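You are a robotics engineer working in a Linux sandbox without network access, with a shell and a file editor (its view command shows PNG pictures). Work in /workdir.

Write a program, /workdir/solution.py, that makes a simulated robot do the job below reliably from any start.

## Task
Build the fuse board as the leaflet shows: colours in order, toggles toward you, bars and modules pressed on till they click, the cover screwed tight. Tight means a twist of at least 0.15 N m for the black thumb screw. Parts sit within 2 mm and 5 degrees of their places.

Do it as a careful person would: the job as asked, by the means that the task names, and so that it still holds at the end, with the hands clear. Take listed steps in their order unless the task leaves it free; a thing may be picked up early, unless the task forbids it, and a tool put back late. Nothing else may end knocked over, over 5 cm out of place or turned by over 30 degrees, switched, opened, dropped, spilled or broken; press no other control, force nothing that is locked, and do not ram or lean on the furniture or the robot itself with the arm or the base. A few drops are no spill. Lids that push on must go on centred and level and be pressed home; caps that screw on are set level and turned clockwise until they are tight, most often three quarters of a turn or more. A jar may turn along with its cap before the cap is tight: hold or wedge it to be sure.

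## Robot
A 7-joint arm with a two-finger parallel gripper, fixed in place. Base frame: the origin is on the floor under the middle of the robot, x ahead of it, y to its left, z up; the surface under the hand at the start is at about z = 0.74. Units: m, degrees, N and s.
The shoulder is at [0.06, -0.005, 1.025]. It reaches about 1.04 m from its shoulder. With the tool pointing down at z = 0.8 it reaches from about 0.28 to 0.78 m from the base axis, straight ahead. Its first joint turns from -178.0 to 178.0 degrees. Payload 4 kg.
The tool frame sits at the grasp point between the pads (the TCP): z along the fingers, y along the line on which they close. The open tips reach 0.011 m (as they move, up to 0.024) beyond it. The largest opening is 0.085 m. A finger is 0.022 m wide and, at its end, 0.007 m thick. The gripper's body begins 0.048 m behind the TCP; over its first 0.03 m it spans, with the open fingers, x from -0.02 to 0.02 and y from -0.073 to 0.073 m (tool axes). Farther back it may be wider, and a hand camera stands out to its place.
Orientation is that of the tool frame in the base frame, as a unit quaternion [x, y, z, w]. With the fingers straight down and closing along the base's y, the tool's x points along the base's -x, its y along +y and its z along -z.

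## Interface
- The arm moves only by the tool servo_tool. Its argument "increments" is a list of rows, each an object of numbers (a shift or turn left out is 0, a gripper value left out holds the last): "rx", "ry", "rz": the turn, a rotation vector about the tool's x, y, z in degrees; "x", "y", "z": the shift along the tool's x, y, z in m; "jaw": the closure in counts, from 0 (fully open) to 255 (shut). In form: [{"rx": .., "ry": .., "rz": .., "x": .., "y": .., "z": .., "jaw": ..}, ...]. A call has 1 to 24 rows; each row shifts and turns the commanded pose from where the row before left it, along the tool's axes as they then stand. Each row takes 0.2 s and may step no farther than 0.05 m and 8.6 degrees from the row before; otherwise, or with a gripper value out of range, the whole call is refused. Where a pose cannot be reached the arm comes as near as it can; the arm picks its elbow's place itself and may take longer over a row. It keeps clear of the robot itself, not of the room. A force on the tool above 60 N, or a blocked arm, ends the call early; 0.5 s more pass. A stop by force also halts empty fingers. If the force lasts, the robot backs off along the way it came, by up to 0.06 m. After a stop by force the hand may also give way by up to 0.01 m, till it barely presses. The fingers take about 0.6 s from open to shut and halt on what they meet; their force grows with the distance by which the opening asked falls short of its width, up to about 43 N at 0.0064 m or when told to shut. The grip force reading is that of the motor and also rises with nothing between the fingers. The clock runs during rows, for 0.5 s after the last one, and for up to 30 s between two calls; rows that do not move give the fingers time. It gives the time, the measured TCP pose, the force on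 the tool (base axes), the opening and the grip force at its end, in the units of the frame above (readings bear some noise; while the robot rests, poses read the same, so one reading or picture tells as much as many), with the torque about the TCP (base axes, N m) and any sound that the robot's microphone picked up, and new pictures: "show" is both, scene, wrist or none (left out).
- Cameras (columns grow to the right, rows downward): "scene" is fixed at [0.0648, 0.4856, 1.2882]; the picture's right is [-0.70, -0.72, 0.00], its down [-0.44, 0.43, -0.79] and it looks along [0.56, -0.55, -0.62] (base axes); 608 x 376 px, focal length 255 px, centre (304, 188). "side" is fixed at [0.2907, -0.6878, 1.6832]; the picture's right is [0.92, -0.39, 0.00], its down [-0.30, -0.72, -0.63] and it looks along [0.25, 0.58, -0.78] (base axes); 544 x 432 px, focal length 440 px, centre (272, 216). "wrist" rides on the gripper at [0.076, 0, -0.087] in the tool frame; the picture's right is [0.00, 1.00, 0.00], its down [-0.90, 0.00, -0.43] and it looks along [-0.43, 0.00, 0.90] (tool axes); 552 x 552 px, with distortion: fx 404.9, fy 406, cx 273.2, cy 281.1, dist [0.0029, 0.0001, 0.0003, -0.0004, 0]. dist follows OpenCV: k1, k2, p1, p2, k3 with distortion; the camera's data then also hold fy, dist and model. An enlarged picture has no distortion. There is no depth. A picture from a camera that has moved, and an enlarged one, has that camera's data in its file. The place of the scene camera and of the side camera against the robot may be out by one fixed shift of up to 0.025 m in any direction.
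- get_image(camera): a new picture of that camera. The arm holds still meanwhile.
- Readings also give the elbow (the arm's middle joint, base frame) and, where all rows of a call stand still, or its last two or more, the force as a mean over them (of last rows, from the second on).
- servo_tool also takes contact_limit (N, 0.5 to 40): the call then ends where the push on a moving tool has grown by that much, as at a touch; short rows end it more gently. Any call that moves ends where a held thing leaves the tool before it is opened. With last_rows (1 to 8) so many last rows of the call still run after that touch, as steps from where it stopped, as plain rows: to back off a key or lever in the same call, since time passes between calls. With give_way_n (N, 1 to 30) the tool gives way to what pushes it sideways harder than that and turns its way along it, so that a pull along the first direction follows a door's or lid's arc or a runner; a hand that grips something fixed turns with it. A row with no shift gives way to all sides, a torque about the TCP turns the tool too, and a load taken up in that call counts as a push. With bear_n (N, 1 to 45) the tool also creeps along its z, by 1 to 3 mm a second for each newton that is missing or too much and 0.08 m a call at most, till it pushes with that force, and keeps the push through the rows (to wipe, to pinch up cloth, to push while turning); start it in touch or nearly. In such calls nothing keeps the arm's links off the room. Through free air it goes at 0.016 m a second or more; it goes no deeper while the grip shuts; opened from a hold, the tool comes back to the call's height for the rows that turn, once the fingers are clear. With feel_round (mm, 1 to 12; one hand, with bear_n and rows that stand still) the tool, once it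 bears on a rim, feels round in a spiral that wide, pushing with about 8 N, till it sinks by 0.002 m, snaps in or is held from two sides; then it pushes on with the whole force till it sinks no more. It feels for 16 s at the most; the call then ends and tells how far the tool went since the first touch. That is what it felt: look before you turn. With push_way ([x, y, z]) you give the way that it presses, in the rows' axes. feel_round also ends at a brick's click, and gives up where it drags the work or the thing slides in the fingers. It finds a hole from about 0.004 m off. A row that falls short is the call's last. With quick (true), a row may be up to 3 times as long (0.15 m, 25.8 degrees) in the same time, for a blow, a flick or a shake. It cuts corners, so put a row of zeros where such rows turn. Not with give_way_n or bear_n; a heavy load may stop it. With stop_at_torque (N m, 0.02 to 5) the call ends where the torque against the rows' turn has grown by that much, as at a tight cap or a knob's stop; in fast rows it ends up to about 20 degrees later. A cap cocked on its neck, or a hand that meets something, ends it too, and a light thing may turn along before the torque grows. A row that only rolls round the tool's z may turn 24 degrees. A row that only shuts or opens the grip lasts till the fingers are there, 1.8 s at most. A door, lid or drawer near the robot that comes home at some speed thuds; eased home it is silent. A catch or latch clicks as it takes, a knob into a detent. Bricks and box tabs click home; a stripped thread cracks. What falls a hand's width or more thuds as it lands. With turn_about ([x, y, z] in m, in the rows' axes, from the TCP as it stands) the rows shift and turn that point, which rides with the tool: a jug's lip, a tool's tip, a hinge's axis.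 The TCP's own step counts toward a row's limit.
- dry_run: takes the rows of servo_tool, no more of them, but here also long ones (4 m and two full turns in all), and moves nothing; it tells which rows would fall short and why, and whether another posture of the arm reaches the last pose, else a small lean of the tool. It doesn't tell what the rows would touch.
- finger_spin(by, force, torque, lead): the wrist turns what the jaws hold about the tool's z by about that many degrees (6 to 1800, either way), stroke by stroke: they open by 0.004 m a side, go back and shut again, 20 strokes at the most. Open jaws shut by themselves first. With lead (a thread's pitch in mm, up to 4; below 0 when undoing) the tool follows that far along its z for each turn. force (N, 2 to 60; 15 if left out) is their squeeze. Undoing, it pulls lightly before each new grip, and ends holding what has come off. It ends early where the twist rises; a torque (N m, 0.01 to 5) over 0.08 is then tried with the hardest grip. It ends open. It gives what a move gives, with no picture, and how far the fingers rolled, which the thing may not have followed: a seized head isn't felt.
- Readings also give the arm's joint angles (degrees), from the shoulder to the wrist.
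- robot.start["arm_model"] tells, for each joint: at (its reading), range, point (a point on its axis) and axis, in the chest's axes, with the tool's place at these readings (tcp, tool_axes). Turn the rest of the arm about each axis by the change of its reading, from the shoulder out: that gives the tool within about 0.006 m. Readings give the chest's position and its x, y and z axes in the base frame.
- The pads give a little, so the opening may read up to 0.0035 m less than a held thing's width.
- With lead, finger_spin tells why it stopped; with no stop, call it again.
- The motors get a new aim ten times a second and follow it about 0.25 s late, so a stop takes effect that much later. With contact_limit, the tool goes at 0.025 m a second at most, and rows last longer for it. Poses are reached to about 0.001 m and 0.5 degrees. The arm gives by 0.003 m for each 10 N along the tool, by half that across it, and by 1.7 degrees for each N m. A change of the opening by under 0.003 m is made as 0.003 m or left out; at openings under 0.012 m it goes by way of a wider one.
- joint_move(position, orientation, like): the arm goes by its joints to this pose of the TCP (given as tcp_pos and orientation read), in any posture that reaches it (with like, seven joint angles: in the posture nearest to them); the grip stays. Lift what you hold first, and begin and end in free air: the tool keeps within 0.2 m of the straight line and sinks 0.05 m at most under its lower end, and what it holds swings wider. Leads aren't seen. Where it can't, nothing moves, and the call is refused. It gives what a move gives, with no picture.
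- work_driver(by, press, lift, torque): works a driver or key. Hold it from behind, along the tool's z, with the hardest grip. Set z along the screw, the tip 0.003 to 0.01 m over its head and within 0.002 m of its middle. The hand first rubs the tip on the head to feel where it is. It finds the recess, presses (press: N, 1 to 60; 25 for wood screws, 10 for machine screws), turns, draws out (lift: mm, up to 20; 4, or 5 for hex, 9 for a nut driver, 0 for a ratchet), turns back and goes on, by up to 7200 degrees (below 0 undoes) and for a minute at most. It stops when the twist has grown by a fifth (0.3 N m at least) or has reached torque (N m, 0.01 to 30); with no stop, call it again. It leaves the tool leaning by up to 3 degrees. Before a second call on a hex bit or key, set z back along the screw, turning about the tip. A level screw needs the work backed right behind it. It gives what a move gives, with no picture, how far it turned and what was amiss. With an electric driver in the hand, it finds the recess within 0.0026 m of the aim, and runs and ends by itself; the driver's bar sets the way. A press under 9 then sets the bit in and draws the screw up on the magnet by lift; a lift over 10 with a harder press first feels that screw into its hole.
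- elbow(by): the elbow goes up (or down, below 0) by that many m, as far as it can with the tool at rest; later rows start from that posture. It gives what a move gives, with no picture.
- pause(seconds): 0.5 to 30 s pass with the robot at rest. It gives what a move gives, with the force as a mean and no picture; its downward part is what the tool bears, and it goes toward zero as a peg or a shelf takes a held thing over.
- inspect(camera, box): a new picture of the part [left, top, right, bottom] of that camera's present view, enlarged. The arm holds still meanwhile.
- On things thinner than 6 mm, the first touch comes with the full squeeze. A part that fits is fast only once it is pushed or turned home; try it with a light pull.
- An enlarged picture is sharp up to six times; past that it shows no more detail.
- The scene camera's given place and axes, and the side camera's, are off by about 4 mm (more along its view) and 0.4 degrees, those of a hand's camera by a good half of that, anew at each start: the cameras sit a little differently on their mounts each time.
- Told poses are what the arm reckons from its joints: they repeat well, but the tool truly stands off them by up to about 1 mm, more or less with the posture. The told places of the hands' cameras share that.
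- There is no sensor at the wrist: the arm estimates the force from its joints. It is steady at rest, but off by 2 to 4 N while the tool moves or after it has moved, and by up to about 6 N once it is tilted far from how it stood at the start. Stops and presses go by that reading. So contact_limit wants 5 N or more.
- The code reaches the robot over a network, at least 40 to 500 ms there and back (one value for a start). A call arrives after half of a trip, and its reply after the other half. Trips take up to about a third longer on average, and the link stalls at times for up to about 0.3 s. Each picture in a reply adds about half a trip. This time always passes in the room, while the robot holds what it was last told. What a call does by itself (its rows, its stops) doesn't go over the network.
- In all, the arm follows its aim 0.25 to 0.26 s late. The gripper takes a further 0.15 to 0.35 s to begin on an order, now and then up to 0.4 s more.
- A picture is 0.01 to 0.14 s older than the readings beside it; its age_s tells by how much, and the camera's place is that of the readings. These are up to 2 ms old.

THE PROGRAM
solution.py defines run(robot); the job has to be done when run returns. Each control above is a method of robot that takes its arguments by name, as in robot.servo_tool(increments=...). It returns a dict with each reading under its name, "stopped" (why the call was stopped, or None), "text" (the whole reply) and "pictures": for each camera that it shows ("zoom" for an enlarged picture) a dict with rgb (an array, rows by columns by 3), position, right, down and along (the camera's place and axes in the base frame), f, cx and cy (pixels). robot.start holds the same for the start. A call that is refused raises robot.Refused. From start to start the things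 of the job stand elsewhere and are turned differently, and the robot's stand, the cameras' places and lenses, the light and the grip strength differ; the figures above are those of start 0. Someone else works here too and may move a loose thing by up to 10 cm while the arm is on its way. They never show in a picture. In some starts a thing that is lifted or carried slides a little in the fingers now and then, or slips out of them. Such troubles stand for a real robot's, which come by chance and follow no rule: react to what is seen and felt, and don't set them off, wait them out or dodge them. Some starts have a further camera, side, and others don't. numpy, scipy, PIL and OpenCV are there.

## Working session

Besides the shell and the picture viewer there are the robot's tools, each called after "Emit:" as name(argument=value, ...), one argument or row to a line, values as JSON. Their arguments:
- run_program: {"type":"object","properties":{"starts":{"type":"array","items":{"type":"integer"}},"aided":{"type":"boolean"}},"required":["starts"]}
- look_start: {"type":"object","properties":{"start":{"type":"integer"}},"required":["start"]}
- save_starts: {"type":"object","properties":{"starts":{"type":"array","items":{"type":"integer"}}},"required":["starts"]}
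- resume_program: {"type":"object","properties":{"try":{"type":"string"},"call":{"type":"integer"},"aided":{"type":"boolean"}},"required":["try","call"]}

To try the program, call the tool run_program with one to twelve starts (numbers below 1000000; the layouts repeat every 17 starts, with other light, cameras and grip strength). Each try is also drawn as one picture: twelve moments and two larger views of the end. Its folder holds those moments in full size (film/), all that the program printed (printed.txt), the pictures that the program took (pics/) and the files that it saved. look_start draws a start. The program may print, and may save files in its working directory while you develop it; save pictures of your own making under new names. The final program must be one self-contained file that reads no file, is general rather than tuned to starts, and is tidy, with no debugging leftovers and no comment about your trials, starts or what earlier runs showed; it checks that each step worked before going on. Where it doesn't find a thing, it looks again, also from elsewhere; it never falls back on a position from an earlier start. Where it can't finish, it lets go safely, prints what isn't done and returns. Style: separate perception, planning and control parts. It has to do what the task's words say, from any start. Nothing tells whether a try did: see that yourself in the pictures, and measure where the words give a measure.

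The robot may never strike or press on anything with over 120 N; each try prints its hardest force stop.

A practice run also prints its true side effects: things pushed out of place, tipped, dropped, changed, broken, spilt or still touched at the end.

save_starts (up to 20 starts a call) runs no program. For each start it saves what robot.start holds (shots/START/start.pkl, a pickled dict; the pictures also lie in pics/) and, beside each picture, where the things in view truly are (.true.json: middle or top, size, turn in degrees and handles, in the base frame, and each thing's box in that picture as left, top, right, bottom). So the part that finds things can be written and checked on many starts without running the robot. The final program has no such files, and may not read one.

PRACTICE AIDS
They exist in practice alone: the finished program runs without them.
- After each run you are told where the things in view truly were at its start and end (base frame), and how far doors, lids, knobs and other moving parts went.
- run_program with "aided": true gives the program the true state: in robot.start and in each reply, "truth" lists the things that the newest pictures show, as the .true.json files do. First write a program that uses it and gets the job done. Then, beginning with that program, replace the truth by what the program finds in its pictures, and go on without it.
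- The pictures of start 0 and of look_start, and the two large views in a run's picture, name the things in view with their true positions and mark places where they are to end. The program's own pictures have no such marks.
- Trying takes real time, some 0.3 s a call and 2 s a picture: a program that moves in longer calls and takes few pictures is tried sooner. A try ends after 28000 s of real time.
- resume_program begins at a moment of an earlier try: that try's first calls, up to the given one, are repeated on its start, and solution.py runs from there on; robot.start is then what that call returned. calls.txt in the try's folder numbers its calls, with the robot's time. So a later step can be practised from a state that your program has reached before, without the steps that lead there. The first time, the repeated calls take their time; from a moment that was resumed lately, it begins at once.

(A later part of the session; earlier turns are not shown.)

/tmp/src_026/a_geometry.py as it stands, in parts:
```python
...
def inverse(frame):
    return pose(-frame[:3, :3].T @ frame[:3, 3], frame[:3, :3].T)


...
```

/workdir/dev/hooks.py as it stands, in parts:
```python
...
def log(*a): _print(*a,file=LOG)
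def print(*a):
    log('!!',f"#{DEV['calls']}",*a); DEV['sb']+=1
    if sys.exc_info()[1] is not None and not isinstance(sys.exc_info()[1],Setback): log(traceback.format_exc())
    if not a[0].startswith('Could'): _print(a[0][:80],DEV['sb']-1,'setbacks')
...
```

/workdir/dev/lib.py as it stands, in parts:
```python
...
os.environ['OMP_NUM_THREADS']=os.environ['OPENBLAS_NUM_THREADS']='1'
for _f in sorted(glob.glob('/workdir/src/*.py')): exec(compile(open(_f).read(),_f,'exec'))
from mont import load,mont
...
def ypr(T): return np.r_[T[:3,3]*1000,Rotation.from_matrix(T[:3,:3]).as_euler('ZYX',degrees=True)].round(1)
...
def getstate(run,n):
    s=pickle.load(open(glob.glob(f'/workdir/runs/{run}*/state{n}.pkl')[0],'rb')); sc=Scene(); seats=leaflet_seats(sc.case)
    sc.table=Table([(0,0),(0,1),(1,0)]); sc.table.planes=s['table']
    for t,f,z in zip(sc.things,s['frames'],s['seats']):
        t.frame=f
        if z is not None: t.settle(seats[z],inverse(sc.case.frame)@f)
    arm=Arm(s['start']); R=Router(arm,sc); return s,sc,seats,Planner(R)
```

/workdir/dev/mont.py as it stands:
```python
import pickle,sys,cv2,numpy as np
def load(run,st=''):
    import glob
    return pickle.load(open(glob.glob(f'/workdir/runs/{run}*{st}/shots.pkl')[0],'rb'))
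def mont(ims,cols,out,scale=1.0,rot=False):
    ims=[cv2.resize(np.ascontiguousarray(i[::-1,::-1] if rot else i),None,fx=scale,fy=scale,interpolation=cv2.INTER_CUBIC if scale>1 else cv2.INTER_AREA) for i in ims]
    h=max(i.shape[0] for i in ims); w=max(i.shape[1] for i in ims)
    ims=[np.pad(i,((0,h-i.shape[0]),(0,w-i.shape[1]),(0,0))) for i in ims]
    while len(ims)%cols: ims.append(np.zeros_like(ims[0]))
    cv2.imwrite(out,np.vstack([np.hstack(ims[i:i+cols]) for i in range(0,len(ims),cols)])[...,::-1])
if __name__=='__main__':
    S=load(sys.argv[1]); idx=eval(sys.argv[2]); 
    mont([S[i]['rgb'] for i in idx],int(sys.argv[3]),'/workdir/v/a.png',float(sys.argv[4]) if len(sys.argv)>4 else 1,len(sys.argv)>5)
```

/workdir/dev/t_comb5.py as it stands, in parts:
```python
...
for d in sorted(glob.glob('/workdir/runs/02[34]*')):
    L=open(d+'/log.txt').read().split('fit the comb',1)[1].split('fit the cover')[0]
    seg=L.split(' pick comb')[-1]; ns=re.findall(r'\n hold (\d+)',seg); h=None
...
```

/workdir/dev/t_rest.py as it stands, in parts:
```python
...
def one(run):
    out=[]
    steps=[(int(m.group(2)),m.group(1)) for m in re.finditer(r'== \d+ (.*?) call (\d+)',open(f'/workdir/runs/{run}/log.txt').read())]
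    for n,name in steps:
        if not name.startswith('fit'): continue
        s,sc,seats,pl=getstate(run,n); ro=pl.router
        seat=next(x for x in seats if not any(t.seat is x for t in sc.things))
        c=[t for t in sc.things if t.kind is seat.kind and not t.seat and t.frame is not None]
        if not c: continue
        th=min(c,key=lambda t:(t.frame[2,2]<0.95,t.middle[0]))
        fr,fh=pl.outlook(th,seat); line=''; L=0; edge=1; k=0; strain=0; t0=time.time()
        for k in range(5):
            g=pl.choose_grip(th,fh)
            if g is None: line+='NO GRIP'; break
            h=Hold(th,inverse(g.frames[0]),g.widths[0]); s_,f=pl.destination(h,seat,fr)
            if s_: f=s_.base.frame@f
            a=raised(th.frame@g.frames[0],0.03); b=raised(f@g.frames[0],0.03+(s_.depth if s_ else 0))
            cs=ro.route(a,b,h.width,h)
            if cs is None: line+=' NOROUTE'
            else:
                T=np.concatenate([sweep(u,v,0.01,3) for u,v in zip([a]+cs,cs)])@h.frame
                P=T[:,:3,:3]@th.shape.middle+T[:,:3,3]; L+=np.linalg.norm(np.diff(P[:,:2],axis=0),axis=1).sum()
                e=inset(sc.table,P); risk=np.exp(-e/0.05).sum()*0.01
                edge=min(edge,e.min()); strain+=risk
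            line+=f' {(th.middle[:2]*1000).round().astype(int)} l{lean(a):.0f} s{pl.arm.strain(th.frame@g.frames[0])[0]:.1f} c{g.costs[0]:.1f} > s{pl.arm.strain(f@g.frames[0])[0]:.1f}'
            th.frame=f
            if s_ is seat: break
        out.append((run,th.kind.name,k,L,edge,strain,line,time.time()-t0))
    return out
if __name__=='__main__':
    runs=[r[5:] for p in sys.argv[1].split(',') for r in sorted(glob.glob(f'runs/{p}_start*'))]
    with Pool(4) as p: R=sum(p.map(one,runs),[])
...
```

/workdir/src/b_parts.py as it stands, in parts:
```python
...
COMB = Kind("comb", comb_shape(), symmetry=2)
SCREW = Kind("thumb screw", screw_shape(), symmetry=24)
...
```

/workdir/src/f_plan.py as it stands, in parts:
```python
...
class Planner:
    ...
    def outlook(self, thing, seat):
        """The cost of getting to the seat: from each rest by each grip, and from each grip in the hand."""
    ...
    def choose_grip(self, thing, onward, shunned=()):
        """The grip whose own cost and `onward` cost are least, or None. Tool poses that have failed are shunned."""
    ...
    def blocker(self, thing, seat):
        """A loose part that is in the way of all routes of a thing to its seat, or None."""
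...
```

```bash
cd /workdir; cat src/b_parts.py
```

```text
# ======================================================================================
# The kit, in mm. Each part's z points up as it is fitted, and its y to the rear of the case
# ======================================================================================

SIDES = (-1, 1)
PITCH = 18
RAIL_Y = -22
FLOOR_Z = 23.5
WALL_Z = 54
NOTCH_X = (-90, -30, 30, 90)
POST_X = 123
KNOB_TOP = 17.5 * MM
KNOB_WIDTH = 25.4 * MM
THREAD_PITCH = 0.8 * MM


def frustum(levels, colour, x=0.0, y=0.0):
    """Rectangles about one upright axis, given as (half length, half width, height)."""
    return Solid([(x + i * a, y + j * b, z) for a, b, z in levels for i in SIDES for j in SIDES], colour)


def fence(x, y, half_x, half_y, thick, z, colour):
    return ([block((x - half_x, x + half_x), (y + s * (half_y - thick), y + s * half_y), z, colour) for s in SIDES]
            + [block((x + s * (half_x - thick), x + s * half_x), (y - half_y + thick, y + half_y - thick), z, colour)
               for s in SIDES])


def case_shape():
    solids = [block(146, 96, (0, 20), "wood", bevel=1.5), block(137, 84, (20, FLOOR_Z), "white"),
              block(137, (-84, -81), (FLOOR_Z, WALL_Z), "white"), block(134, (81, 84), (FLOOR_Z, 32), "white"),
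              block(108, (RAIL_Y - 13.5, RAIL_Y + 13.5), (FLOOR_Z, 24.5), "steel")]
    stops = [-134] + [x + s * 11 for x in NOTCH_X for s in SIDES] + [134]
    solids += [block(stops[k:k + 2], (81, 84), (32, WALL_Z), "white") for k in range(0, 10, 2)]
    for s, label in zip(SIDES, ("blue", "green")):
        solids += [block((s * 134, s * 137), (-81, 84), (FLOOR_Z, WALL_Z), "white"),
                   block((s * 12, s * 100), (42, 56), (FLOOR_Z, 33), "white"),
                   disc((s * 24, 49), 2, 33, 3.05, "black"), disc((s * 88, 49), 2, 33, 3.05, "black"),
                   patch((s * 50.5, s * 61.5), (27.5, 38.5), FLOOR_Z, label),
                   block(108, (RAIL_Y + s * 12.7, RAIL_Y + s * 17.5), (29.5, 30.5), "steel"),
                   prism([(s * 108.4, FLOOR_Z), (s * 114.2, FLOOR_Z), (s * 114.2, 43.5), (s * 112.3, 45.5),
                          (s * 110.3, 45.5), (s * 108.4, 43.5)], 1, (RAIL_Y - 22, RAIL_Y + 22), "black"),
                   lathe((s * POST_X, RAIL_Y), 2, [(6.5, FLOOR_Z), (6.5, 88)], "white", sides=20),
                   disc((s * POST_X, RAIL_Y), 2, 88, 4.15, "brass"),
                   disc((s * POST_X, RAIL_Y), 2, 88.05, 2.75, "black")]
    return Shape(solids, 3 * MM)


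def cover_shape():
    top = (34, 36.6)
    solids = fence(0, 0, 137, 84, 3, (0, 34), "white")
    solids += [block(137, (-84, RAIL_Y - 23.3), top, "white"), block(137, (RAIL_Y + 23.3, 84), top, "white"),
               frustum([(45, 7, 36.6), (45, 7, 52.6), (43, 5, 54.6)], "grey", y=25)]
    for s in SIDES:
        solids += [block((s * 108.8, s * 137), (RAIL_Y - 23.3, RAIL_Y + 23.3), top, "white"),
                   disc((s * POST_X, RAIL_Y), 2, 36.6, 3.1, "black")]
    return Shape(solids, 3 * MM)


def housing(half_width, half_length, colour, bevel):
    """What breakers and blanks share: two feet astride the rail, the shoulders and the nose."""
    foot, middle = (half_length - 17.9) / 2, (half_length + 17.9) / 2
    nose = [(half_width, 22.5, 42), (half_width, 22.5, 68), (half_width - bevel[0], 22.5 - bevel[1], 70)]
    feet = [(half_width - 1.2, foot - 1.8, 0), (half_width, foot, 2.7), (half_width, foot, 6)]
    return ([block(half_width, half_length, (6, 42), colour), frustum(nose, colour)]
            + [frustum(feet, colour, y=s * middle) for s in SIDES])


def module_shape(poles):
    half = poles * PITCH / 2 - 0.2
    solids = housing(half, 41, "white", (0, 1.9))
    solids += [prism([(-17, 70), (-3, 70), (-11, 78), (-15.5, 77)], 0, (2.2 - half, half - 2.2), "own"),
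               patch(half - 1, (12.5, 20), 70, "own")]
    for x in (np.arange(poles) - (poles - 1) / 2) * PITCH:
        solids += [patch((x - 4.5, x + 4.5), (-35.3, -30.7), 42, "black"), disc((x, 32.7), 2, 42.5, 3.1, "steel")]
    return Shape(solids)


def entry_shape():
    solids = [block(10.65, 1.85, (3.2, 25.7), "black")]
    for s in SIDES:
        cheek = [(s * 1.85, 25.7), (s * 7, 25.7), (s * 7, 0), (s * 3.6, 0), (s * 1.85, 3.1)]
        solids += [prism(cheek, 0, (-15, 15), "black"), disc((0, 13.7), 1, s * 7.2, 7.4, "black")]
    return Shape(solids, 1.2 * MM)


def bar_shape():
    solids = [block(42, 7, (0, 15), "own", bevel=1), block(38.5, 3.65, (14, 21.6), "brass")]
    solids += [lathe((s * 32, 0), 2, [(2.95, 0), (2.95, -6.2), (1.7, -8)], "own", sides=12) for s in SIDES]
    solids += [lathe((11 * k, 0), 2, [(2.5, 21.6), (2.5, 23.2)], "steel", sides=10) for k in range(-3, 4)]
    return Shape(solids)


def comb_shape():
    teeth = [frustum([(4.1, 1.7, 0), (4.1, 1.7, -5.8), (2.5, 0.3, -8.5)], "copper", x=k * PITCH) for k in range(-3, 4)]
    return Shape([block(63, 5, (0, 7), "red", bevel=0.8), block(15, 4.7, (7, 20), "red", bevel=0.8)] + teeth)


def screw_shape():
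    return Shape([lathe((0, 0), 2, [(11.3, 5), (12.7, 5.8), (12.7, 15.7), (11.5, 17.5)], "black", sides=24),
                  lathe((0, 0), 2, [(5.5, 0), (5.5, 5)], "steel", sides=12),
                  lathe((0, 0), 2, [(2.45, 0), (2.45, -13.3)], "steel", sides=10)], 1.5 * MM)


MODULE_NESTS = ([(47 * (k - 2.5), 0, 1) for k in range(6)]
                + [(92.5, 114, 1), (36.5, 114, 1), (-31.5, 114, 2), (-105.5, 114, 2)])
ENTRY_NESTS = (-96, -32, 32, 96)


def module_tray_shape():
    solids = [block(142, (-113, 161), (0, 9), "wood")]
    for x, y, poles in MODULE_NESTS:
        half, span = poles * PITCH / 2 + 0.7, (y - 17, y + 17)
        solids += [block((x + s * half, x + s * (half + 6)), span, (9, 26), "wood") for s in SIDES]
        solids.append(block((x - half, x + half), span, (9, 15), "wood"))
    solids += fence(-56, -86, 65, 9, 6, (9, 16), "wood")
    for x in (52.5, 112.5):
        solids += fence(x, -86, 9, 9, 6, (9, 22.5), "wood")
    return Shape(solids, 4 * MM)


def cover_tray_shape():
    solids = [block(142, (-67, 217), (0, 9), "wood")]
    for x in ENTRY_NESTS:
        solids += fence(x, 0, 20.8, 12.7, 5, (9, 13.5), "wood")
    for s in SIDES:
        solids += fence(s * 64, -47.8, 41.8, 9.7, 6, (9, 17.5), "wood")
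    return Shape(solids, 4 * MM)


def leaflet_shape():
    slices = [(z, z * 0.33) for z in np.linspace(0, 295, 7)]
    return Shape([prism([(y0, z0), (200 - y0, z0), (y1, z1), (200 - y1, z1)], 0, (-212.5, 212.5), "white")
                  for (z0, y0), (z1, y1) in zip(slices, slices[1:])], 6 * MM)


class Kind:
    """A sort of thing: its shape, the colour of its marked faces and the turns that leave it alike."""

    def __init__(self, name, shape, colour=None, symmetry=1):
        self.name, self.shape, self.colour = name, shape, colour
        self.symmetries = [turned(Z, 360 * k / symmetry) for k in range(symmetry)]
        self.round = symmetry > 2

    def nearest(self, frame, other):
        """Of the poses that look like `frame`, the one turned least from `other`."""
        return max((frame @ s for s in self.symmetries), key=lambda f: np.sum(f[:3, :3] * other[:3, :3]))

    def gap(self, a, b):
        distance = gap(a, b, self.shape.middle)[0]
        return distance, angle_between(a[:3, 2], b[:3, 2]) if self.round else gap(self.nearest(a, b), b)[1]


class Thing:
    """One thing on the table, with its last known pose and the doubt about that, in metres.

    Once it has a seat, it moves with the seat's base, and its `place` is its pose on that."""

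    def __init__(self, kind, frame=None):
        self.kind, self.shape, self.place = kind, kind.shape, frame
        self.seat = self.last_seen = None
        self.doubt = 2 * MM

    @property
    def frame(self):
        base = np.eye(4) if self.seat is None else self.seat.base.frame
        return None if base is None or self.place is None else base @ self.place

    @frame.setter
    def frame(self, frame):
        self.place = frame if self.seat is None else inverse(self.seat.base.frame) @ frame

    @property
    def middle(self):
        return carry(self.frame, self.shape.middle)

    @property
    def boxes(self):
        """What has to be kept clear of. A loose screw topples at a touch and rolls away, so it gets a wide berth."""
        return self.shape.boxes.at(self.frame).grown(5 * MM if self.kind is SCREW and self.seat is None else 0)

    def adjust(self, frame, about, error):
        """Moves the thing along the table toward a measured pose, as far as the error of that merits."""
        gain = self.doubt ** 2 / (self.doubt ** 2 + error ** 2)
        step = twist(inverse(about) @ frame @ inverse(self.frame) @ about) * (1, 1, 0, 0, 0, 1)
        self.frame = squared(about @ untwist(gain * step) @ inverse(about) @ self.frame)
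        self.doubt *= math.sqrt(1 - gain)

    def settle(self, seat, place):
        self.seat, self.place = seat, place

    def lose(self):
        self.last_seen = self.middle
        self.seat = self.place = None


CASE = Kind("case", case_shape())
COVER = Kind("cover", cover_shape())
MODULE_TRAY = Kind("module tray", module_tray_shape())
COVER_TRAY = Kind("cover tray", cover_tray_shape())
LEAFLET = Kind("leaflet", leaflet_shape())
ONE_POLE, TWO_POLE, BAR = module_shape(1), module_shape(2), bar_shape()
BARS = [Kind(colour + " bar", BAR, colour, symmetry=2) for colour in ("blue", "green")]
MODULES = [Kind("red isolator", TWO_POLE, "red"), Kind("teal leakage module", TWO_POLE, "teal")] + [
    Kind(colour + " breaker", ONE_POLE, colour) for colour in ("black", "yellow", "blue", "orange", "purple", "green")]
BLANK = Kind("blank", Shape(housing(8.8, 27, "grey", (1.45, 1.45))), symmetry=2)
ENTRY = Kind("cable entry", entry_shape(), symmetry=2)
COMB = Kind("comb", comb_shape(), symmetry=2)
SCREW = Kind("thumb screw", screw_shape(), symmetry=24)
SPOT = Kind("spot", Shape([block(125, 125, (0, 60), "anything")], 0.1))


@functools.lru_cache(maxsize=2)
def assembly(base, *parts):
    """A thing and the parts seated in it, as one kind."""
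    solids = list(base.shape.solids)
    for part in parts:
        solids += [Solid(carry(part.place, s.corners) / MM, part.kind.colour if s.colour == "own" else s.colour,
                         s.paint) for s in part.shape.solids]
    return Kind(base.kind.name, Shape(solids, base.shape.spacing)) if parts else base.kind


class Seat:
    """Where a part belongs on another thing, and how it goes in.

    Its heights over home are given in mm: the part passes other things from `depth` on, has to be
    well aimed from `gate` on, and slides freely to below `catch`. There a push of `force` clicks it
    home, or its thread keeps it standing `proud`. `upright` is how much it matters that the hand stands straight."""

    def __init__(self, base, kind, place, depth, catch, gate=None, force=0, proud=0, upright=0.5):
        self.base, self.kind, self.place, self.force, self.upright = base, kind, shift_mm(*place), force, upright
        self.depth, self.gate, self.catch, self.proud = depth * MM, (gate or depth) * MM, catch * MM, proud * MM
        self.in_row = kind in MODULES or kind is BLANK

    @property
    def frame(self):
        return self.base.frame @ self.place

    def holds(self, place):
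        """Whether a part at this pose on the base sits right. A screw only has to stand in its hole."""
        offset = (place - self.place)[:3, 3]
        if self.kind is SCREW:
            return np.linalg.norm(offset[:2]) < 2.2 * MM and offset[2] < self.catch + MM
        distance, angle = self.kind.gap(place, self.place)
        return distance < 2 * MM and angle < 5

    def twins(self):
        """The poses in which the part looks right here, in the frame of the base."""
        return [self.place @ twin for twin in self.kind.symmetries[::3 if self.kind.round else 1]]


def leaflet_seats(case):
    """The seats in the case, in the leaflet's order."""
    seats = [Seat(case, kind, (x, 49, 33), 8, 4.8, force=26) for kind, x in zip(BARS, (-56, 56))]
    seats += [Seat(case, ENTRY, (x, 82.5, 27.8), 26.2, 3.5, upright=4) for x in NOTCH_X]
    left = -108
    for kind in MODULES + [BLANK] * 2:
        width = PITCH * (2 if kind.shape is TWO_POLE else 1)
        seats.append(Seat(case, kind, (left + width / 2, RAIL_Y, 24.5), 70, 8.5, gate=7, force=28, upright=6))
        left += width
    seats += [Seat(case, COMB, (9, RAIL_Y - 32.7, 66.5), 8.5, 4.5, force=24, upright=6),
              Seat(case, COVER, (0, 0, WALL_Z), 48, 3, gate=7)]
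    return seats + [Seat(case, SCREW, (s * POST_X, RAIL_Y, WALL_Z + 36.6), 13.3, 8.2, proud=5, upright=1.5)
                    for s in SIDES]


def comb_stand(module_tray):
    """The slot in the tray that holds the comb upright."""
    return Seat(module_tray, COMB, (-56, -86, 18), 7, 4)
```

```bash
cd /workdir; time python dev/t_rest.py 026 2>&1 | tail -5
```

```text
n 200 regrasps 52 L 21.585796594691963 risk 0.6340389712131212 risk direct 0.4694675925698858 edge pct [0.13 0.14 0.15 0.18] bad [('026_start105', 'thumb screw'), ('026_start107', 'comb'), ('026_start113', 'comb'), ('026_start115', 'comb')] t 2.910372018814087
real	1m48.007s
user	3m16.339s
sys	0m15.058s
```

```bash
cd /workdir; cat dev/hooks.py; cat dev/ins.py; cat dev/show.py
```

```text
# ---------------------------------------------------------------- dev hooks
import pickle,sys,time,traceback,os,warnings; warnings.simplefilter("ignore")
cv2.setNumThreads(1)
np.set_printoptions(precision=1,suppress=True,linewidth=200)
LOG=open('log.txt','w',buffering=1); DEV=dict(calls=0,ref=None,t=0,npic=0,b=None,sb=0)
KN={'stopped','text','time','tcp_pos','orientation','wrist_force','moment','gripper_width','grip_force','joint angles','elbow','chest position','chest axes','pictures','mean force',"joints allow a turn about the tool's z of",'truth'}
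_print=print
def log(*a): _print(*a,file=LOG)
def print(*a):
    log('!!',f"#{DEV['calls']}",*a); DEV['sb']+=1
    if sys.exc_info()[1] is not None and not isinstance(sys.exc_info()[1],Setback): log(traceback.format_exc())
    if not a[0].startswith('Could'): _print(a[0][:80],DEV['sb']-1,'setbacks')
class _Sup(contextlib.suppress):
    def __exit__(s,t,v,tb):
        if t: log('   suppressed',t.__name__,v) if issubclass(t,Setback) else log(''.join(traceback.format_exception(v)))
        return super().__exit__(t,v,tb)
class contextlib: suppress=_Sup
def six(T): t=twist(T); return np.r_[t[:3]*1000,np.degrees(t[3:])].round(1)
def ypr(T): return None if T is None else np.r_[T[:3,3]*1000,Rotation.from_matrix(T[:3,:3]).as_euler('ZYX',degrees=True)].round(1)
class Spy:
    def __init__(s,r): s._r=r; s.start=r.start; s.Refused=r.Refused
    def __getattr__(s,n):
        f=getattr(s._r,n)
        def g(**k):
            DEV['calls']+=1
            try: r=f(**k)
            except s.Refused as e: log('   REFUSED',n,e); raise
            DEV['last']=r
            if n=='inspect': DEV['npic']+=1; return r
            DEV['t']=r.get('time')
            if 'tcp_pos' not in r: log('   ',n,r.get('text')); return r
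            T=pose(r['tcp_pos'],Rotation.from_quat(r['orientation']).as_matrix()); b=DEV['b']
            e=six(inverse(b.hand.aim)@T) if b else 0
            rel='' if DEV['ref'] is None or b.scene.case.frame is None else 'rel'+str(np.r_[b.scene.case.frame[:3,:3].T@(T-DEV['ref'])[:3,3]*1000].round(1))
            st=(r['stopped'] or ''); st='TOUCH' if 'changed by as much' in st else 'TORQUE' if 'torque grew' in st else st and 'STOP:'+st[:200]
            log(f"   #{DEV['calls']} {r['time']:.0f}s {n[:2]}{len(k.get('increments',[]))}",' '.join(f'{a[:4]}={v}' for a,v in k.items() if a not in('increments','position','orientation','like','push_way')),(T[:3,3]*1000).round(1),f'e{np.linalg.norm(e[:3]):.1f}/{np.linalg.norm(e[3:]):.1f}',rel,'F',np.array(r['wrist_force']),f"w{r['gripper_width']*1000:.1f}",('q'+str(np.round(r['joint angles']).astype(int))) if len(k)<2 or n!='servo_tool' else '',st,{a:v for a,v in r.items() if a not in KN and not a.startswith('stopped in')} or '')
            return r
        return g
def fs(f): return 'None' if f is None else f'{ypr(f.frame)} sight{f.sight:.1f} agr{f.agreement:.2f} new{f.news:.2f} sup{f.support:.2f} mk{f.marked:.2f}'
def hook(cls,name,before=None,after=None):
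    f=getattr(cls,name)
    def g(self,*a,**k):
        if before: before(self,*a,**k)
        r=f(self,*a,**k)
        if after: after(self,r,*a,**k)
        return r
    setattr(cls,name,g)
def state(b): return dict(frames=[t.frame for t in b.scene.things],seats=[None if t.seat is None else b.seats.index(t.seat) for t in b.scene.things],table=b.scene.table.planes,corr=b.camera.correction,gains=b.camera.gains,aim=b.hand.aim,start={k:v for k,v in DEV['start'].items() if k!='pictures'},lens={k:v for k,v in b.camera.lens.items() if k!='rgb'},mount=b.camera.told_mount,doubt=[t.doubt for t in b.scene.things],step=DEV.get('step'))
def dump(b): pickle.dump(state(b),open(f"state{DEV['calls']}.pkl",'wb'))
def keep(b,p,*a,**k):
    os.makedirs('p',exist_ok=True); p.n=DEV['calls']; sc=DEV['b'].scene; h=DEV['b'].hand.hold
    pickle.dump(dict(png=cv2.imencode('.png',p.rgb,[cv2.IMWRITE_PNG_COMPRESSION,1])[1],args=(p.frame,p.focal,p.centre,p.tool,p.opening,p.gains),frames=[t.frame for t in sc.things],table=sc.table.planes,hold=h and (sc.things.index(h.thing),h.frame,h.width)),open(f"p/{p.n}.pkl",'wb'))
def step(b,name,*a):
    DEV['ref']=None; DEV['step']=DEV.get('step',-1)+1; log(f"== {DEV['step']} {name} call {DEV['calls']} t {DEV['t']} cpu {time.process_time():.0f} pics {DEV['npic']}"); dump(b)
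hook(Camera,'snap',None,keep)
hook(Builder,'persist',step)
hook(Worker,'survey',None,lambda b,r,*a,**k:[log('  S',t.kind.name,ypr(t.frame),t.doubt*1000) for t in b.scene.things]+[log('corr',six(b.camera.correction))])
hook(Scene,'refine',None,lambda s,r,t,p:log(' refine',t.kind.name,[getattr(q,"n",0) for q in p],ypr(t.frame),'->',fs(r)))
def _r0(s,*a): DEV['fr']=[t.frame for t in s.things]
hook(Scene,'review',_r0,lambda s,r,p,a:log(' review',[getattr(q,"n",0) for q in p],[(t.kind.name,ypr(t.frame)) for t,f in zip(s.things,DEV['fr']) if f is None or t.frame is None or not np.allclose(f,t.frame)]))
hook(Worker,'pick',lambda b,t,g,*a:(DEV.update(ref=None),log(' pick',t.kind.name,ypr(g.frames[0]),f'w{g.widths[0]*1000:.0f} c{g.costs[0]:.1f} lean{lean(t.frame@g.frames[0]):.0f}')))
hook(Scene,'in_hand',None,lambda s,r,h,p:log(' hold',DEV['calls'],'None' if r is None else f'{six(inverse(p.tool)@r.as_seen_in(p)@inverse(h.frame))} sup{r.support:.2f} agr{r.agreement:.2f}'))
hook(Worker,'put_down',lambda b,f,*a,**k:log(' put_down',ypr(f),f'lean{lean(f@inverse(b.hand.hold.frame)):.0f}'))
_F=Fit.__init__
def _fi(s,*a,**k): _F(s,*a,**k); DEV['fit2']=DEV.get('fit'); DEV['fit']=(s.sight,s.agreement,s.support)
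Fit.__init__=_fi
def lf(k='fit'): return 'sight%.2f agr%.2f sup%.2f'%DEV[k]
def _lu(b,r,seat,place,*a):
    DEV['ref']=r; log(' line_up',f'lean{lean(r):.0f}',lf(),'case',ypr(seat.base.frame)[[0,1,3]],f'doubt{seat.base.doubt*1000:.1f}')
hook(Builder,'line_up',None,_lu)
hook(Thing,'adjust',lambda t,f,a,e:log(' adjust',six(inverse(a)@f@inverse(t.frame)@a)[[0,1,2,5]],f'gain{t.doubt**2/(t.doubt**2+e**2):.2f} err{e*1000:.1f}'))
hook(Worker,'last_look',None,lambda b,r,t:log(' last_look',DEV['calls'],r is not None and (r-t.frame)[:3,3]*1000,lf()))
hook(Scene,'locate',None,lambda s,r,*a:DEV.update(loc=r))
hook(Seat,'holds',None,lambda s,r,p:log(' holds',r,six(inverse(s.place)@s.kind.nearest(p,s.place))))
hook(Builder,'settle',None,lambda b,r,t,s,p:b.scene.in_case(t) and log(' glance',DEV['calls'],r,lf('fit2'),lf()))
hook(Worker,'stretch',lambda *a:log(' stretch'))
hook(Planner,'blocker',None,lambda s,r,*a:log(' blocker',r and r.kind.name))
def restore(robot,path):
    s=pickle.load(open(path,'rb')); robot.start=dict(s['start'],**{k:v for k,v in robot.start.items() if k!='pictures'}); robot.start['pictures']={'wrist':dict(s['lens'],rgb=np.zeros((552,552,3),np.uint8))}
    DEV['start']=robot.start; b=DEV['b']=Builder(robot); b.camera.correction,b.camera.gains,b.camera.told_mount,b.hand.aim=s['corr'],s['gains'],s['mount'],s['aim']
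    b.camera.mounts=[twist(s['mount'])]*15; b.scene.table=Table([(0,0),(0,1),(1,0)]); b.scene.table.planes=s['table']
    for t,f,z in zip(b.scene.things,s['frames'],s['seats']):
        t.frame=f
        if z is not None: t.settle(b.seats[z],inverse(b.scene.case.frame)@f)
    b.scene.case.doubt=s.get('doubt',[0.0009])[0]
    DEV['calls']=int(path.split('state')[-1][:-4]); DEV['step']=s['step']-1; return b
def go_on(robot,path,count=99):
    b=restore(robot,path); k=DEV['step']
    for name,st in b.steps()[k:k+count]:
        if not b.persist(name,st): _print('failed',name); break
main=run
def run(robot):
    robot=Spy(robot); DEV['start']=robot.start
    try: main(robot)
    except Exception: log(traceback.format_exc()); _print(traceback.format_exc()[-200:])
    import resource; log('END calls',DEV['calls'],'t',DEV['t'],'cpu',round(time.process_time()),'pics',DEV['npic'],'MB',resource.getrusage(0).ru_maxrss//1024)
hook(Builder,'__init__',None,lambda b,r,*a:DEV.update(b=b))
import sys,re,glob
def v(s): return ','.join(x.rstrip('.') for x in s.split())
for d in sorted(glob.glob(f'/workdir/runs/{sys.argv[1]}*')):
    out=[];name='';cur=None;last=None;hold=''
    for l in open(d+'/log.txt'):
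        if l.startswith('=='): name=' '.join(l.split()[4:6]).split(' call')[0]; cur=None
        if l.startswith(' hold'):
            n=l.split()[1]; m=re.search(r'\[(.*?)\]',l); hold=m[1].split() if m else None
        if l.startswith(' adjust'):
            a=re.search(r'\[(.*?)\]',l)[1].split(); e=l.split('err')[1].strip()
            if last=='bear' and cur: cur.append(f'felt({v(" ".join(a[:2]))})')
            else:
                if e=='1.2' or cur is None or last!='high': cur=[name[:8],'#'+n]; out.append(cur)
                cur.append(f'{"H" if e=="1.2" else "L"}({v(" ".join(a[:2]))})'); last='high' if e=='1.2' else 'low'
        if l.startswith(' line_up') and cur: cur[-1]+=l.split('sup')[1][1:4]; ln=l.split()[1]; cur[1]=cur[1].split('/')[0]+'/'+ln[4:]
        m=re.search(r'#(\d+).*?(cont=\S+|bear=\d+) .*rel\[(.*?)\] F \[(.*?)\]',l)
        if m and cur is not None:
            if 'TOUCH' in l or 'snap' in l or 'bear=40' in l or 'feel' in l: cur.append(f"{'T' if 'TOUCH' in l else 'F' if 'feel' in l else 'B'}{'*' if 'snap' in l else ''}({v(m[3])})")
            last='bear' if 'se5 bear=2 ' in l else last
        elif l.startswith('   #') and last=='bear': last=None
    print(d[-12:])
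    for c in out:
        if len(sys.argv)<3 or re.search(sys.argv[2],c[0]): print('  ',' '.join(c))
exec(open('/workdir/dev/lib.py').read())
# show.py run n,n,n [cols] [scale] [o]
ims=[]
for n in sys.argv[2].split(','):
    p,sc=getp(sys.argv[1],n)
    im=overlay(p,[(t.kind,t.frame) for t in sc.others()],1,sc.views([p])[0]) if len(sys.argv)>5 else p.rgb.copy()
    cv2.putText(im,n,(5,25),0,0.8,(255,0,0),2); ims.append(im)
mont(ims,int(sys.argv[3]) if len(sys.argv)>3 else 3,'/workdir/v/a.png',float(sys.argv[4]) if len(sys.argv)>4 else 0.7)
```

```bash
cd /workdir; cat > dev/t_comb.py <<'EOF'
import sys
src=sys.argv[1]
exec(open('/workdir/dev/lib.py').read().replace('/workdir/src/',src+'/'))
import re
for run in [r[5:] for p in sys.argv[2].split(',') for r in sorted(glob.glob(f'runs/{p}_start*'))]:
    steps=[(int(m.group(2)),m.group(1)) for m in re.finditer(r'== \d+ (.*?) call (\d+)',open(f'/workdir/runs/{run}/log.txt').read())]
    for n,name in steps:
        if name!='fit the comb': continue
        s,sc,seats,pl=getstate(run,n)
        seat=next(x for x in seats if not any(t.seat is x for t in sc.things))
        th=[t for t in sc.things if t.kind is COMB][0]
        if th.frame is None: print(run,'none'); continue
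        fr,fh=pl.outlook(th,seat); g=pl.choose_grip(th,fh)
        T=inverse(sc.module_tray.frame)
        b=None if g is not None else pl.blocker(th,seat)
        print(run,int(run.split('start')[1])%17,'comb',ypr(T@th.frame),'screws',[ypr(T@t.frame)[[0,1,2,4,5]] for t in sc.things if t.kind is SCREW and t.frame is not None],'OK' if g is not None else ('blocker',b and b.kind.name))
EOF
python dev/t_comb.py /tmp/src_026 026 & python dev/t_comb.py /workdir/src 026 > /tmp/o2.txt; wait; echo; cat /tmp/o2.txt | awk '{print $1,$2,$(NF-2),$(NF-1),$NF}'
```

```text
026_start104 2 comb [ -66.4 -204.9    4.9  147.1   -0.6   90. ] screws [array([-152. , -103.5,   13.7,   -1.2,    1.5]), array([ 154.4, -164.7,   13.2,    2.5,   -0.1])] OK
026_start105 3 comb [   2.4 -133.2    2.6 -178.9   -1.5   64.3] screws [array([ -96.5, -131.9,   13.8,    1.3,   -2.3]), array([ 111.3, -192.8,   10.4,   -0.7,    0.8])] OK
026_start106 4 comb [ -62.4 -158.8   10.5   66.4   -5.   -90.4] screws [array([ 78.7, -95.2,  20.6,   1.8,   0.6]), array([ 122.8, -156.4,   11.5,    1.3,    1.7])] OK
026_start107 5 comb [  67.9 -121.5   13.8  179.7   -0.2 -118.1] screws [array([ -90.2, -127.6,   13.6,   -0.1,    2.7]), array([ 110.1, -168.8,   12.7,  -13.6,   -2.1])] OK
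026_start109 7 comb [-55.3 -85.6  18.7 179.9   0.1   0.5] screws [array([  86.5, -168.3,   12.2,   -0.8,   -3. ]), array([ -41. , -119.3,   13.6,    0.1,   -3.3])] OK
026_start111 9 comb [-56.3 -85.7  19.4 179.9  -0.4   0.9] screws [array([ 115.5, -125.9,   13.1,    0.3,   -2.5]), array([ -75.4, -149.7,   13.9,   -0.6,   -0.4])] OK
026_start112 10 comb [  38.8 -230.7    4.5 -125.9    0.5  -89.2] screws [array([-124.4,  -99.5,   21.2,   -1.1,   -0.1]), array([ 155.2, -160.8,   12.4,    0.8,    2.6])] OK
026_start113 11 comb [  90.3 -233.5    6.    20.8   -0.7  -91.3] screws [array([138.2, -95.8,  21.3,  -1. ,  -2.3]), array([-112. , -105.7,   22.2,   -5.9,   -1.9])] OK
026_start114 12 comb [  27.  -226.9    5.3  134.5   -0.1  -88.4] screws [array([-74.1, -75. ,  21.3,   0.8,   0.6]), array([ 132.5, -117.1,   11.8,    0.7,    1.8])] OK
026_start115 13 comb [ -54.2 -206.7   -1.1   11.6   -0.2  -89.2] screws [array([ 144. , -131.2,    9.3,    0.6,    1.6]), array([  46.6, -140.2,    3.3,  -50.9,   39.4])] ('blocker', None)

026_start104 2 2.5, -0.1])] OK
026_start105 3 -0.7, 0.8])] OK
026_start106 4 1.3, 1.7])] OK
026_start107 5 ('blocker', 'thumb screw')
026_start109 7 0.1, -3.3])] OK
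026_start111 9 -0.6, -0.4])] OK
026_start112 10 0.8, 2.6])] OK
026_start113 11 ('blocker', 'thumb screw')
026_start114 12 0.7, 1.8])] OK
026_start115 13 39.4])] ('blocker', None)
```

```bash
cd /workdir; python dev/t_rest.py 026 v 2>&1 | grep comb | cut -c1-260; awk '/== .* fit the comb/,/== .* fit the cover/' runs/026_start115/log.txt | grep -v '^   #' | cut -c1-200 | head -40
```

```text
026_start104 comb 1 L0.49 e0.18 r0.01  [405 354] l60 s0.3 c2.0 > s0.9 [519 347] l0 s0.0 c1.1 > s0.0 0.3s
026_start105 comb 1 L0.45 e0.25 r0.00  [476 190] l34 s0.0 c1.6 > s0.7 [518 249] l0 s0.0 c1.1 > s0.0 0.3s
026_start106 comb 2 L0.57 e0.18 r0.01  [446 309] l5 s0.0 c1.5 > s0.0 [400 320] l60 s0.4 c1.6 > s0.0 [517 298] l0 s0.0 c1.1 > s0.0 0.8s
026_start112 comb 1 L0.44 e0.15 r0.03  [320 149] l16 s0.0 c2.0 > s0.1 [320 200] l60 s0.7 c2.0 > s6.3 0.7s
n 200 regrasps 52 L 21.585796594691963 risk 0.6340389712131212 risk direct 0.4694675925698858 edge pct [0.13 0.14 0.15 0.18] bad [('026_start105', 'thumb screw'), ('026_start107', 'comb'), ('026_start113', 'comb'), ('026_start115', 'comb')] t 2.933061838150024
== 19 fit the comb call 657 t 1478.8 cpu 91 pics 163
 refine comb [661, 663] [398.9 347.5 739.  -78.4  -0.2 -89.2] -> [399.  341.8 744.7 -78.2  -0.3 -90.1] sight2.0 agr0.79 new0.79 sup0.78 mk1.00
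 pick comb [  0.  -23.4  18.5 -90.  -90.    0. ] w30 c1.7 lean0
 last_look 665 [-0.1  0.2  0.1] sight0.66 agr0.68 sup0.71
 hold 671 [-0.3  0.1 -0.3  0.1 -0.2  0.2] sup0.66 agr0.56
 put_down [680.   45.7 745.  180.    0.  -90. ] lean0
 hold 675 [-0.1  0.2  0.2  0.2 -0.1  0.1] sup0.69 agr0.56
 refine comb [682, 684] [680.5  46.5 745.  179.8  -0.1 -90. ] -> [680.6  46.3 745.2 179.8  -0.  -90.1] sight2.0 agr0.81 new0.80 sup0.76 mk1.00
 pick comb [  0.  -18.3  29.5 -90.   30.  180. ] w30 c2.0 lean60
 last_look 687 [0.8 0.6 0.1] sight1.00 agr0.73 sup0.75
 hold 693 [-1.2  0.2 -0.1 -0.1  1.3  0.1] sup0.75 agr0.68
 hold 697 [ 2.4  0.   2.6  0.1 -3.8 -0.1] sup0.75 agr0.70
!! #697 Could not fit the comb yet: it slid in the fingers.
 hold 699 [ 0.1  0.1  0.2  0.  -0.5  0. ] sup0.73 agr0.70
 adjust [ 0.  -2.  -1.1  0.1] gain0.97 err0.5
 line_up lean27 sight0.42 agr0.58 sup0.50 case [603.8 293.6 -89.9] doubt0.5
 refine comb [710, 713] [517.6 349.4 758.1 -89.9   0.   -0. ] -> [519.  350.  758.3 -89.7   0.   -0.3] sight1.8 agr0.83 new0.81 sup0.75 mk1.00
 pick comb [  0.   -4.8  33.1  90.    0.  180. ] w30 c1.1 lean0
 last_look 715 [-0.8 -1.2  0.2] sight1.00 agr0.77 sup0.73
 hold 721 [ 0.6 -0.   2.3 -0.1 -0.9 -0.1] sup0.70 agr0.72
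 hold 724 [ 0.1  0.   3.  -0.1  0.1  0. ] sup0.74 agr0.70
 adjust [0.1 0.4 0.1 0.2] gain0.65 err0.5
 line_up lean1 sight0.32 agr0.43 sup0.52 case [502.  -29.5 -90.4] doubt0.4
 adjust [ 0.1 -0.1  0.3 -0. ] gain0.39 err0.5
 glance 739 True sight0.57 agr0.63 sup0.68 sight0.32 agr0.45 sup0.56
== 20 fit the cover call 739 t 1648.1 cpu 96 pics 180
```

```bash
cd /workdir; python dev/ins.py '02[3-6]' 'bar' | cut -c1-230 | head -150
```

```text
/023_start68
   blue bar #91/29 L(0.1,-0.3).60 T(-0.1,-0.1,1.8) felt(0.4,0.6)
/023_start70
   blue bar #75/1 L(0.3,0.8).71 T(-0.8,0.1,0.9) felt(-1.3,-0.2)
/023_start71
   blue bar #75/0 L(-0.5,0.1).67 T(0.5,0.7,1.5) felt(0.6,0.9)
/023_start72
   blue bar #77/0 L(0.1,0.5).65 T(-0.2,0.5,1.6) felt(0.4,-0.8)
/023_start73
   blue bar #59/0 L(-0.7,1.4).61 T(0.1,0.6,1.5) felt(0.2,-0.8)
/023_start77
   blue bar #125/29 L(-1,-0.2).65 T(0.1,0.8,2.3) T(0.8,-10.3,31.9) B*(0.6,-9.8,30.7)
/023_start81
   blue bar #81/0 L(-0,-0.8).64 T(-0.1,0.5,1.4) felt(0.4,0.7)
/023_start82
   blue bar #49/29 L(-0.6,-1.1).55 T(0.1,0.8,2.8) felt(0.1,1.3)
/023_start83
   blue bar #72/32 L(-0.4,0.4).61 T(0.2,0.8,2.8) felt(-0.4,-0.6)
/023_start84
   blue bar #78/0 L(-0.3,-1.2).69 T(0.3,0.3,1.9) felt(0.9,0.3)
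/024_start86
   blue bar #78/0 L(0.2,-0.2).69 T(-0.1,0.5,1.8) felt(-0.4,1)
/024_start90
   blue bar #76/0 L(-0.2,-0.3).64 T(0,-0.2,1.9) felt(-0.3,0.6)
/024_start91
   blue bar #122/29 L(-0.2,-1.3).58 T(-0.2,0.6,2.9) felt(-0.5,0.4)
/024_start92
   blue bar #75/0 L(-0.2,0.4).64 T(-0.1,-1,2.1) felt(-0.1,-1.6)
/024_start93
   blue bar #83/0 L(0.3,-0).67 T(-0.5,0.1,1.9) felt(-0.9,-0.2)
/024_start94
   blue bar #93/26 L(-0.4,-1.4).54 T(0.7,0.8,9.9) T(0.6,0.8,9.7) T(0.7,1.3,8.9)
   blue bar #104/20 L(-0.9,-0.6).61 T(-0.9,2.1,3.3) T(0.3,-11.2,30.7) B*(0.3,-10.7,29.8)
/024_start95
   blue bar #93/1 L(0.2,-0.4).68 T(-0.3,0.2,7.9) T(-0.1,-0.6,1.6) felt(0.1,0.6)
/024_start96
   blue bar #132/29 L(-0.3,-0.2).52 T(0.1,0.9,1.6) felt(0.2,1.2)
/024_start97
   blue bar #77/1 L(-0.9,0.4).65 T(0.9,0.6,1.9) felt(0.9,0.3)
/024_start98
   blue bar #74/1 L(0.8,-0.1).65 T(-0.5,-0.2,1.8) felt(-0.8,-0.9)
025_start100
   blue bar #73/33 L(0.5,-0.6).70 T(0,0.1,2.1)
   blue bar #136/29 L(-1.3,0.8).69 T(-0.9,0.6,8.4) T(-1.2,0.5,8.3) T(-1.3,0.5,8.3) F(0.5,-0.9,1.4) T(0.4,-0.8,1.4) felt(0.8,-0)
025_start101
   blue bar #74/0 L(0.1,0.7).69 T(-0.1,0.8,2.7) felt(-0.4,-1.3)
025_start102
   blue bar #91/30 L(0.9,0.3).57 T(-0.1,0.7,2.1) felt(0.4,-0.8)
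025_start103
   blue bar #79/0 L(-0.8,-0.3).70 T(0.3,-0.1,6.1) felt(-0.7,1.3)
025_start108
   blue bar #93/24 L(1.2,0).62 T(0.5,-0.1,9.7) T(0.3,0.2,9.5) T(-0.2,0.7,9)
   blue bar #106/13 L(-0.2,-0.3).56 T(-0.2,0.2,1.9) T(-1.3,-11.7,28.7) B*(-1.4,-11.5,27.3)
025_start110
   blue bar #68/0 L(0.1,-0.3).64 T(0.4,-0.6,0.8) felt(-0.6,0.7)
/025_start87
   blue bar #78/0 L(-0.9,-0.1).64 T(0.2,-0.5,0.7) felt(0,0.6)
/025_start88
   blue bar #109/0 L(-0.1,0.9).64 T(0.9,-0.3,1.2) felt(1.1,-0.6)
/025_start89
   blue bar #130/30 L(-0.2,0.2).66 T(-0.4,-1,0.6) felt(0.3,0.7)
/025_start99
   blue bar #49/28 L(-0.3,-1).48 T(0.4,0.7,2) felt(0.7,1)
026_start104
   blue bar #76/0 L(-0.7,-0.1).63 T(0.1,0.2,7.1) T(-0.7,-0.8,0.9) felt(0.6,0.8)
026_start105
   blue bar #105/0 L(-0.4,-0).63 T(0.3,0.3,1.8) felt(0.8,-0.2)
026_start106
   blue bar #80/0 L(0.3,0.5).71 T(0.9,0.6,9.1) T(0.8,1.3,9.2) T(0.9,1.4,9.2)
   blue bar #91/0 L(-0.2,-0).71 T(-1.2,-0,2.3) felt(-1,0)
026_start107
   blue bar #96/0 L(0.6,-0.1).67 T(-0,0.6,7.5) T(0.1,0.5,7.4) T(0.1,0.6,7.4)
   blue bar #107/0 L(0.2,0).68 T(-1.5,-0.3,1) felt(-2.1,-0.3)
026_start109
   blue bar #91/0 L(-0.8,0.3).66 T(-0.5,-0,1.3) felt(0.4,0.3)
026_start111
   blue bar #97/44 L(-0.6,0.5).43 T(-0.2,-0.1,1.8) felt(0.2,-0.1)
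026_start112
   blue bar #126/1 L(-0.4,-0.9).70 T(1,-0.3,1.9) felt(-0.9,0.3)
026_start113
   blue bar #127/29 L(0.3,0.5).52 T(0.2,0.7,1.5) felt(0.3,-0.7)
026_start114
   blue bar #75/0 L(-0.3,0).72 T(0.4,0.1,8.5) T(-0,0.7,8.5) T(-0,0.7,8.5)
   blue bar #86/0 L(0.2,0.2).70 T(-0.7,0.6,8.6) T(-0.7,0.7,8.5) T(-0.7,0.6,8.5) F(-4.2,1.5,7.9) T(-4.2,0.6,7.4)
   blue bar #99/0 L(0.1,0.1).71 T(0.2,-0.8,8.3) T(0.6,-0.5,8.2) T(0.5,-0.3,8.2) F(-3.2,-1,7.6) T(-3.2,-1.1,7.5) T(303.4,-62.3,-15)
   blue bar #139/0 L(0.4,-0.1).65 T(0.5,1.2,8.3) T(0.5,1.5,8.3) T(0.3,2.2,8.3) F(-2.9,2.1,7.8) T(-2.6,1.4,7.9)
   blue bar #152/0 L(0.3,-0.2).67 T(1,-0,8.5) T(1.3,0.4,8.7) T(1.3,0.4,8.7) F(-2,1.2,7.9) T(-2,1.1,7.9)
   blue bar #165/0 L(-0.1,0.4).67 T(0.3,0.6,8.8) T(0.3,1.1,8.6) T(0.2,0.8,8.6) F(-0.2,-3,8.2) T(-1,-3,8.1) T(304.2,-60.9,-7.2)
   blue bar #207/15 L(0.4,-0.1).68 T(-1.1,-1.3,8.5) T(-1.1,-1.3,8.5) T(-0.8,-0.8,8.5) F(-1.3,-3.7,8.1) T(-2.1,-4,7.9)
   blue bar #220/16 L(0.1,-0.1).69 T(-0.8,1.8,8.2) T(-0.8,2,8.2) T(-0.8,2.1,8.2) F(-4.5,1.4,7.8) T(-4.1,1.4,7.8)
   blue bar #233/16 L(0,-0.1).68 T(-2.3,0.7,8.2) T(-2.2,0.7,8.2) T(-2.2,0.9,8.2) F(-5.8,1.3,8.2) T(-6.1,1.6,8.2) T(295.9,-62.5,-14.9)
   blue bar #274/15 L(-0.5,0.1).70 T(1.6,0.2,8) T(2.4,0.6,7.9) T(2.3,0.4,7.8) F(-0.1,-1.2,1.4) T(-0.1,-1.2,1.3) felt(-0.2,0.6)
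026_start115
   blue bar #75/0 L(-0.3,-0.1).64 T(-0.4,-0,2.7) felt(-0,0.1)
```

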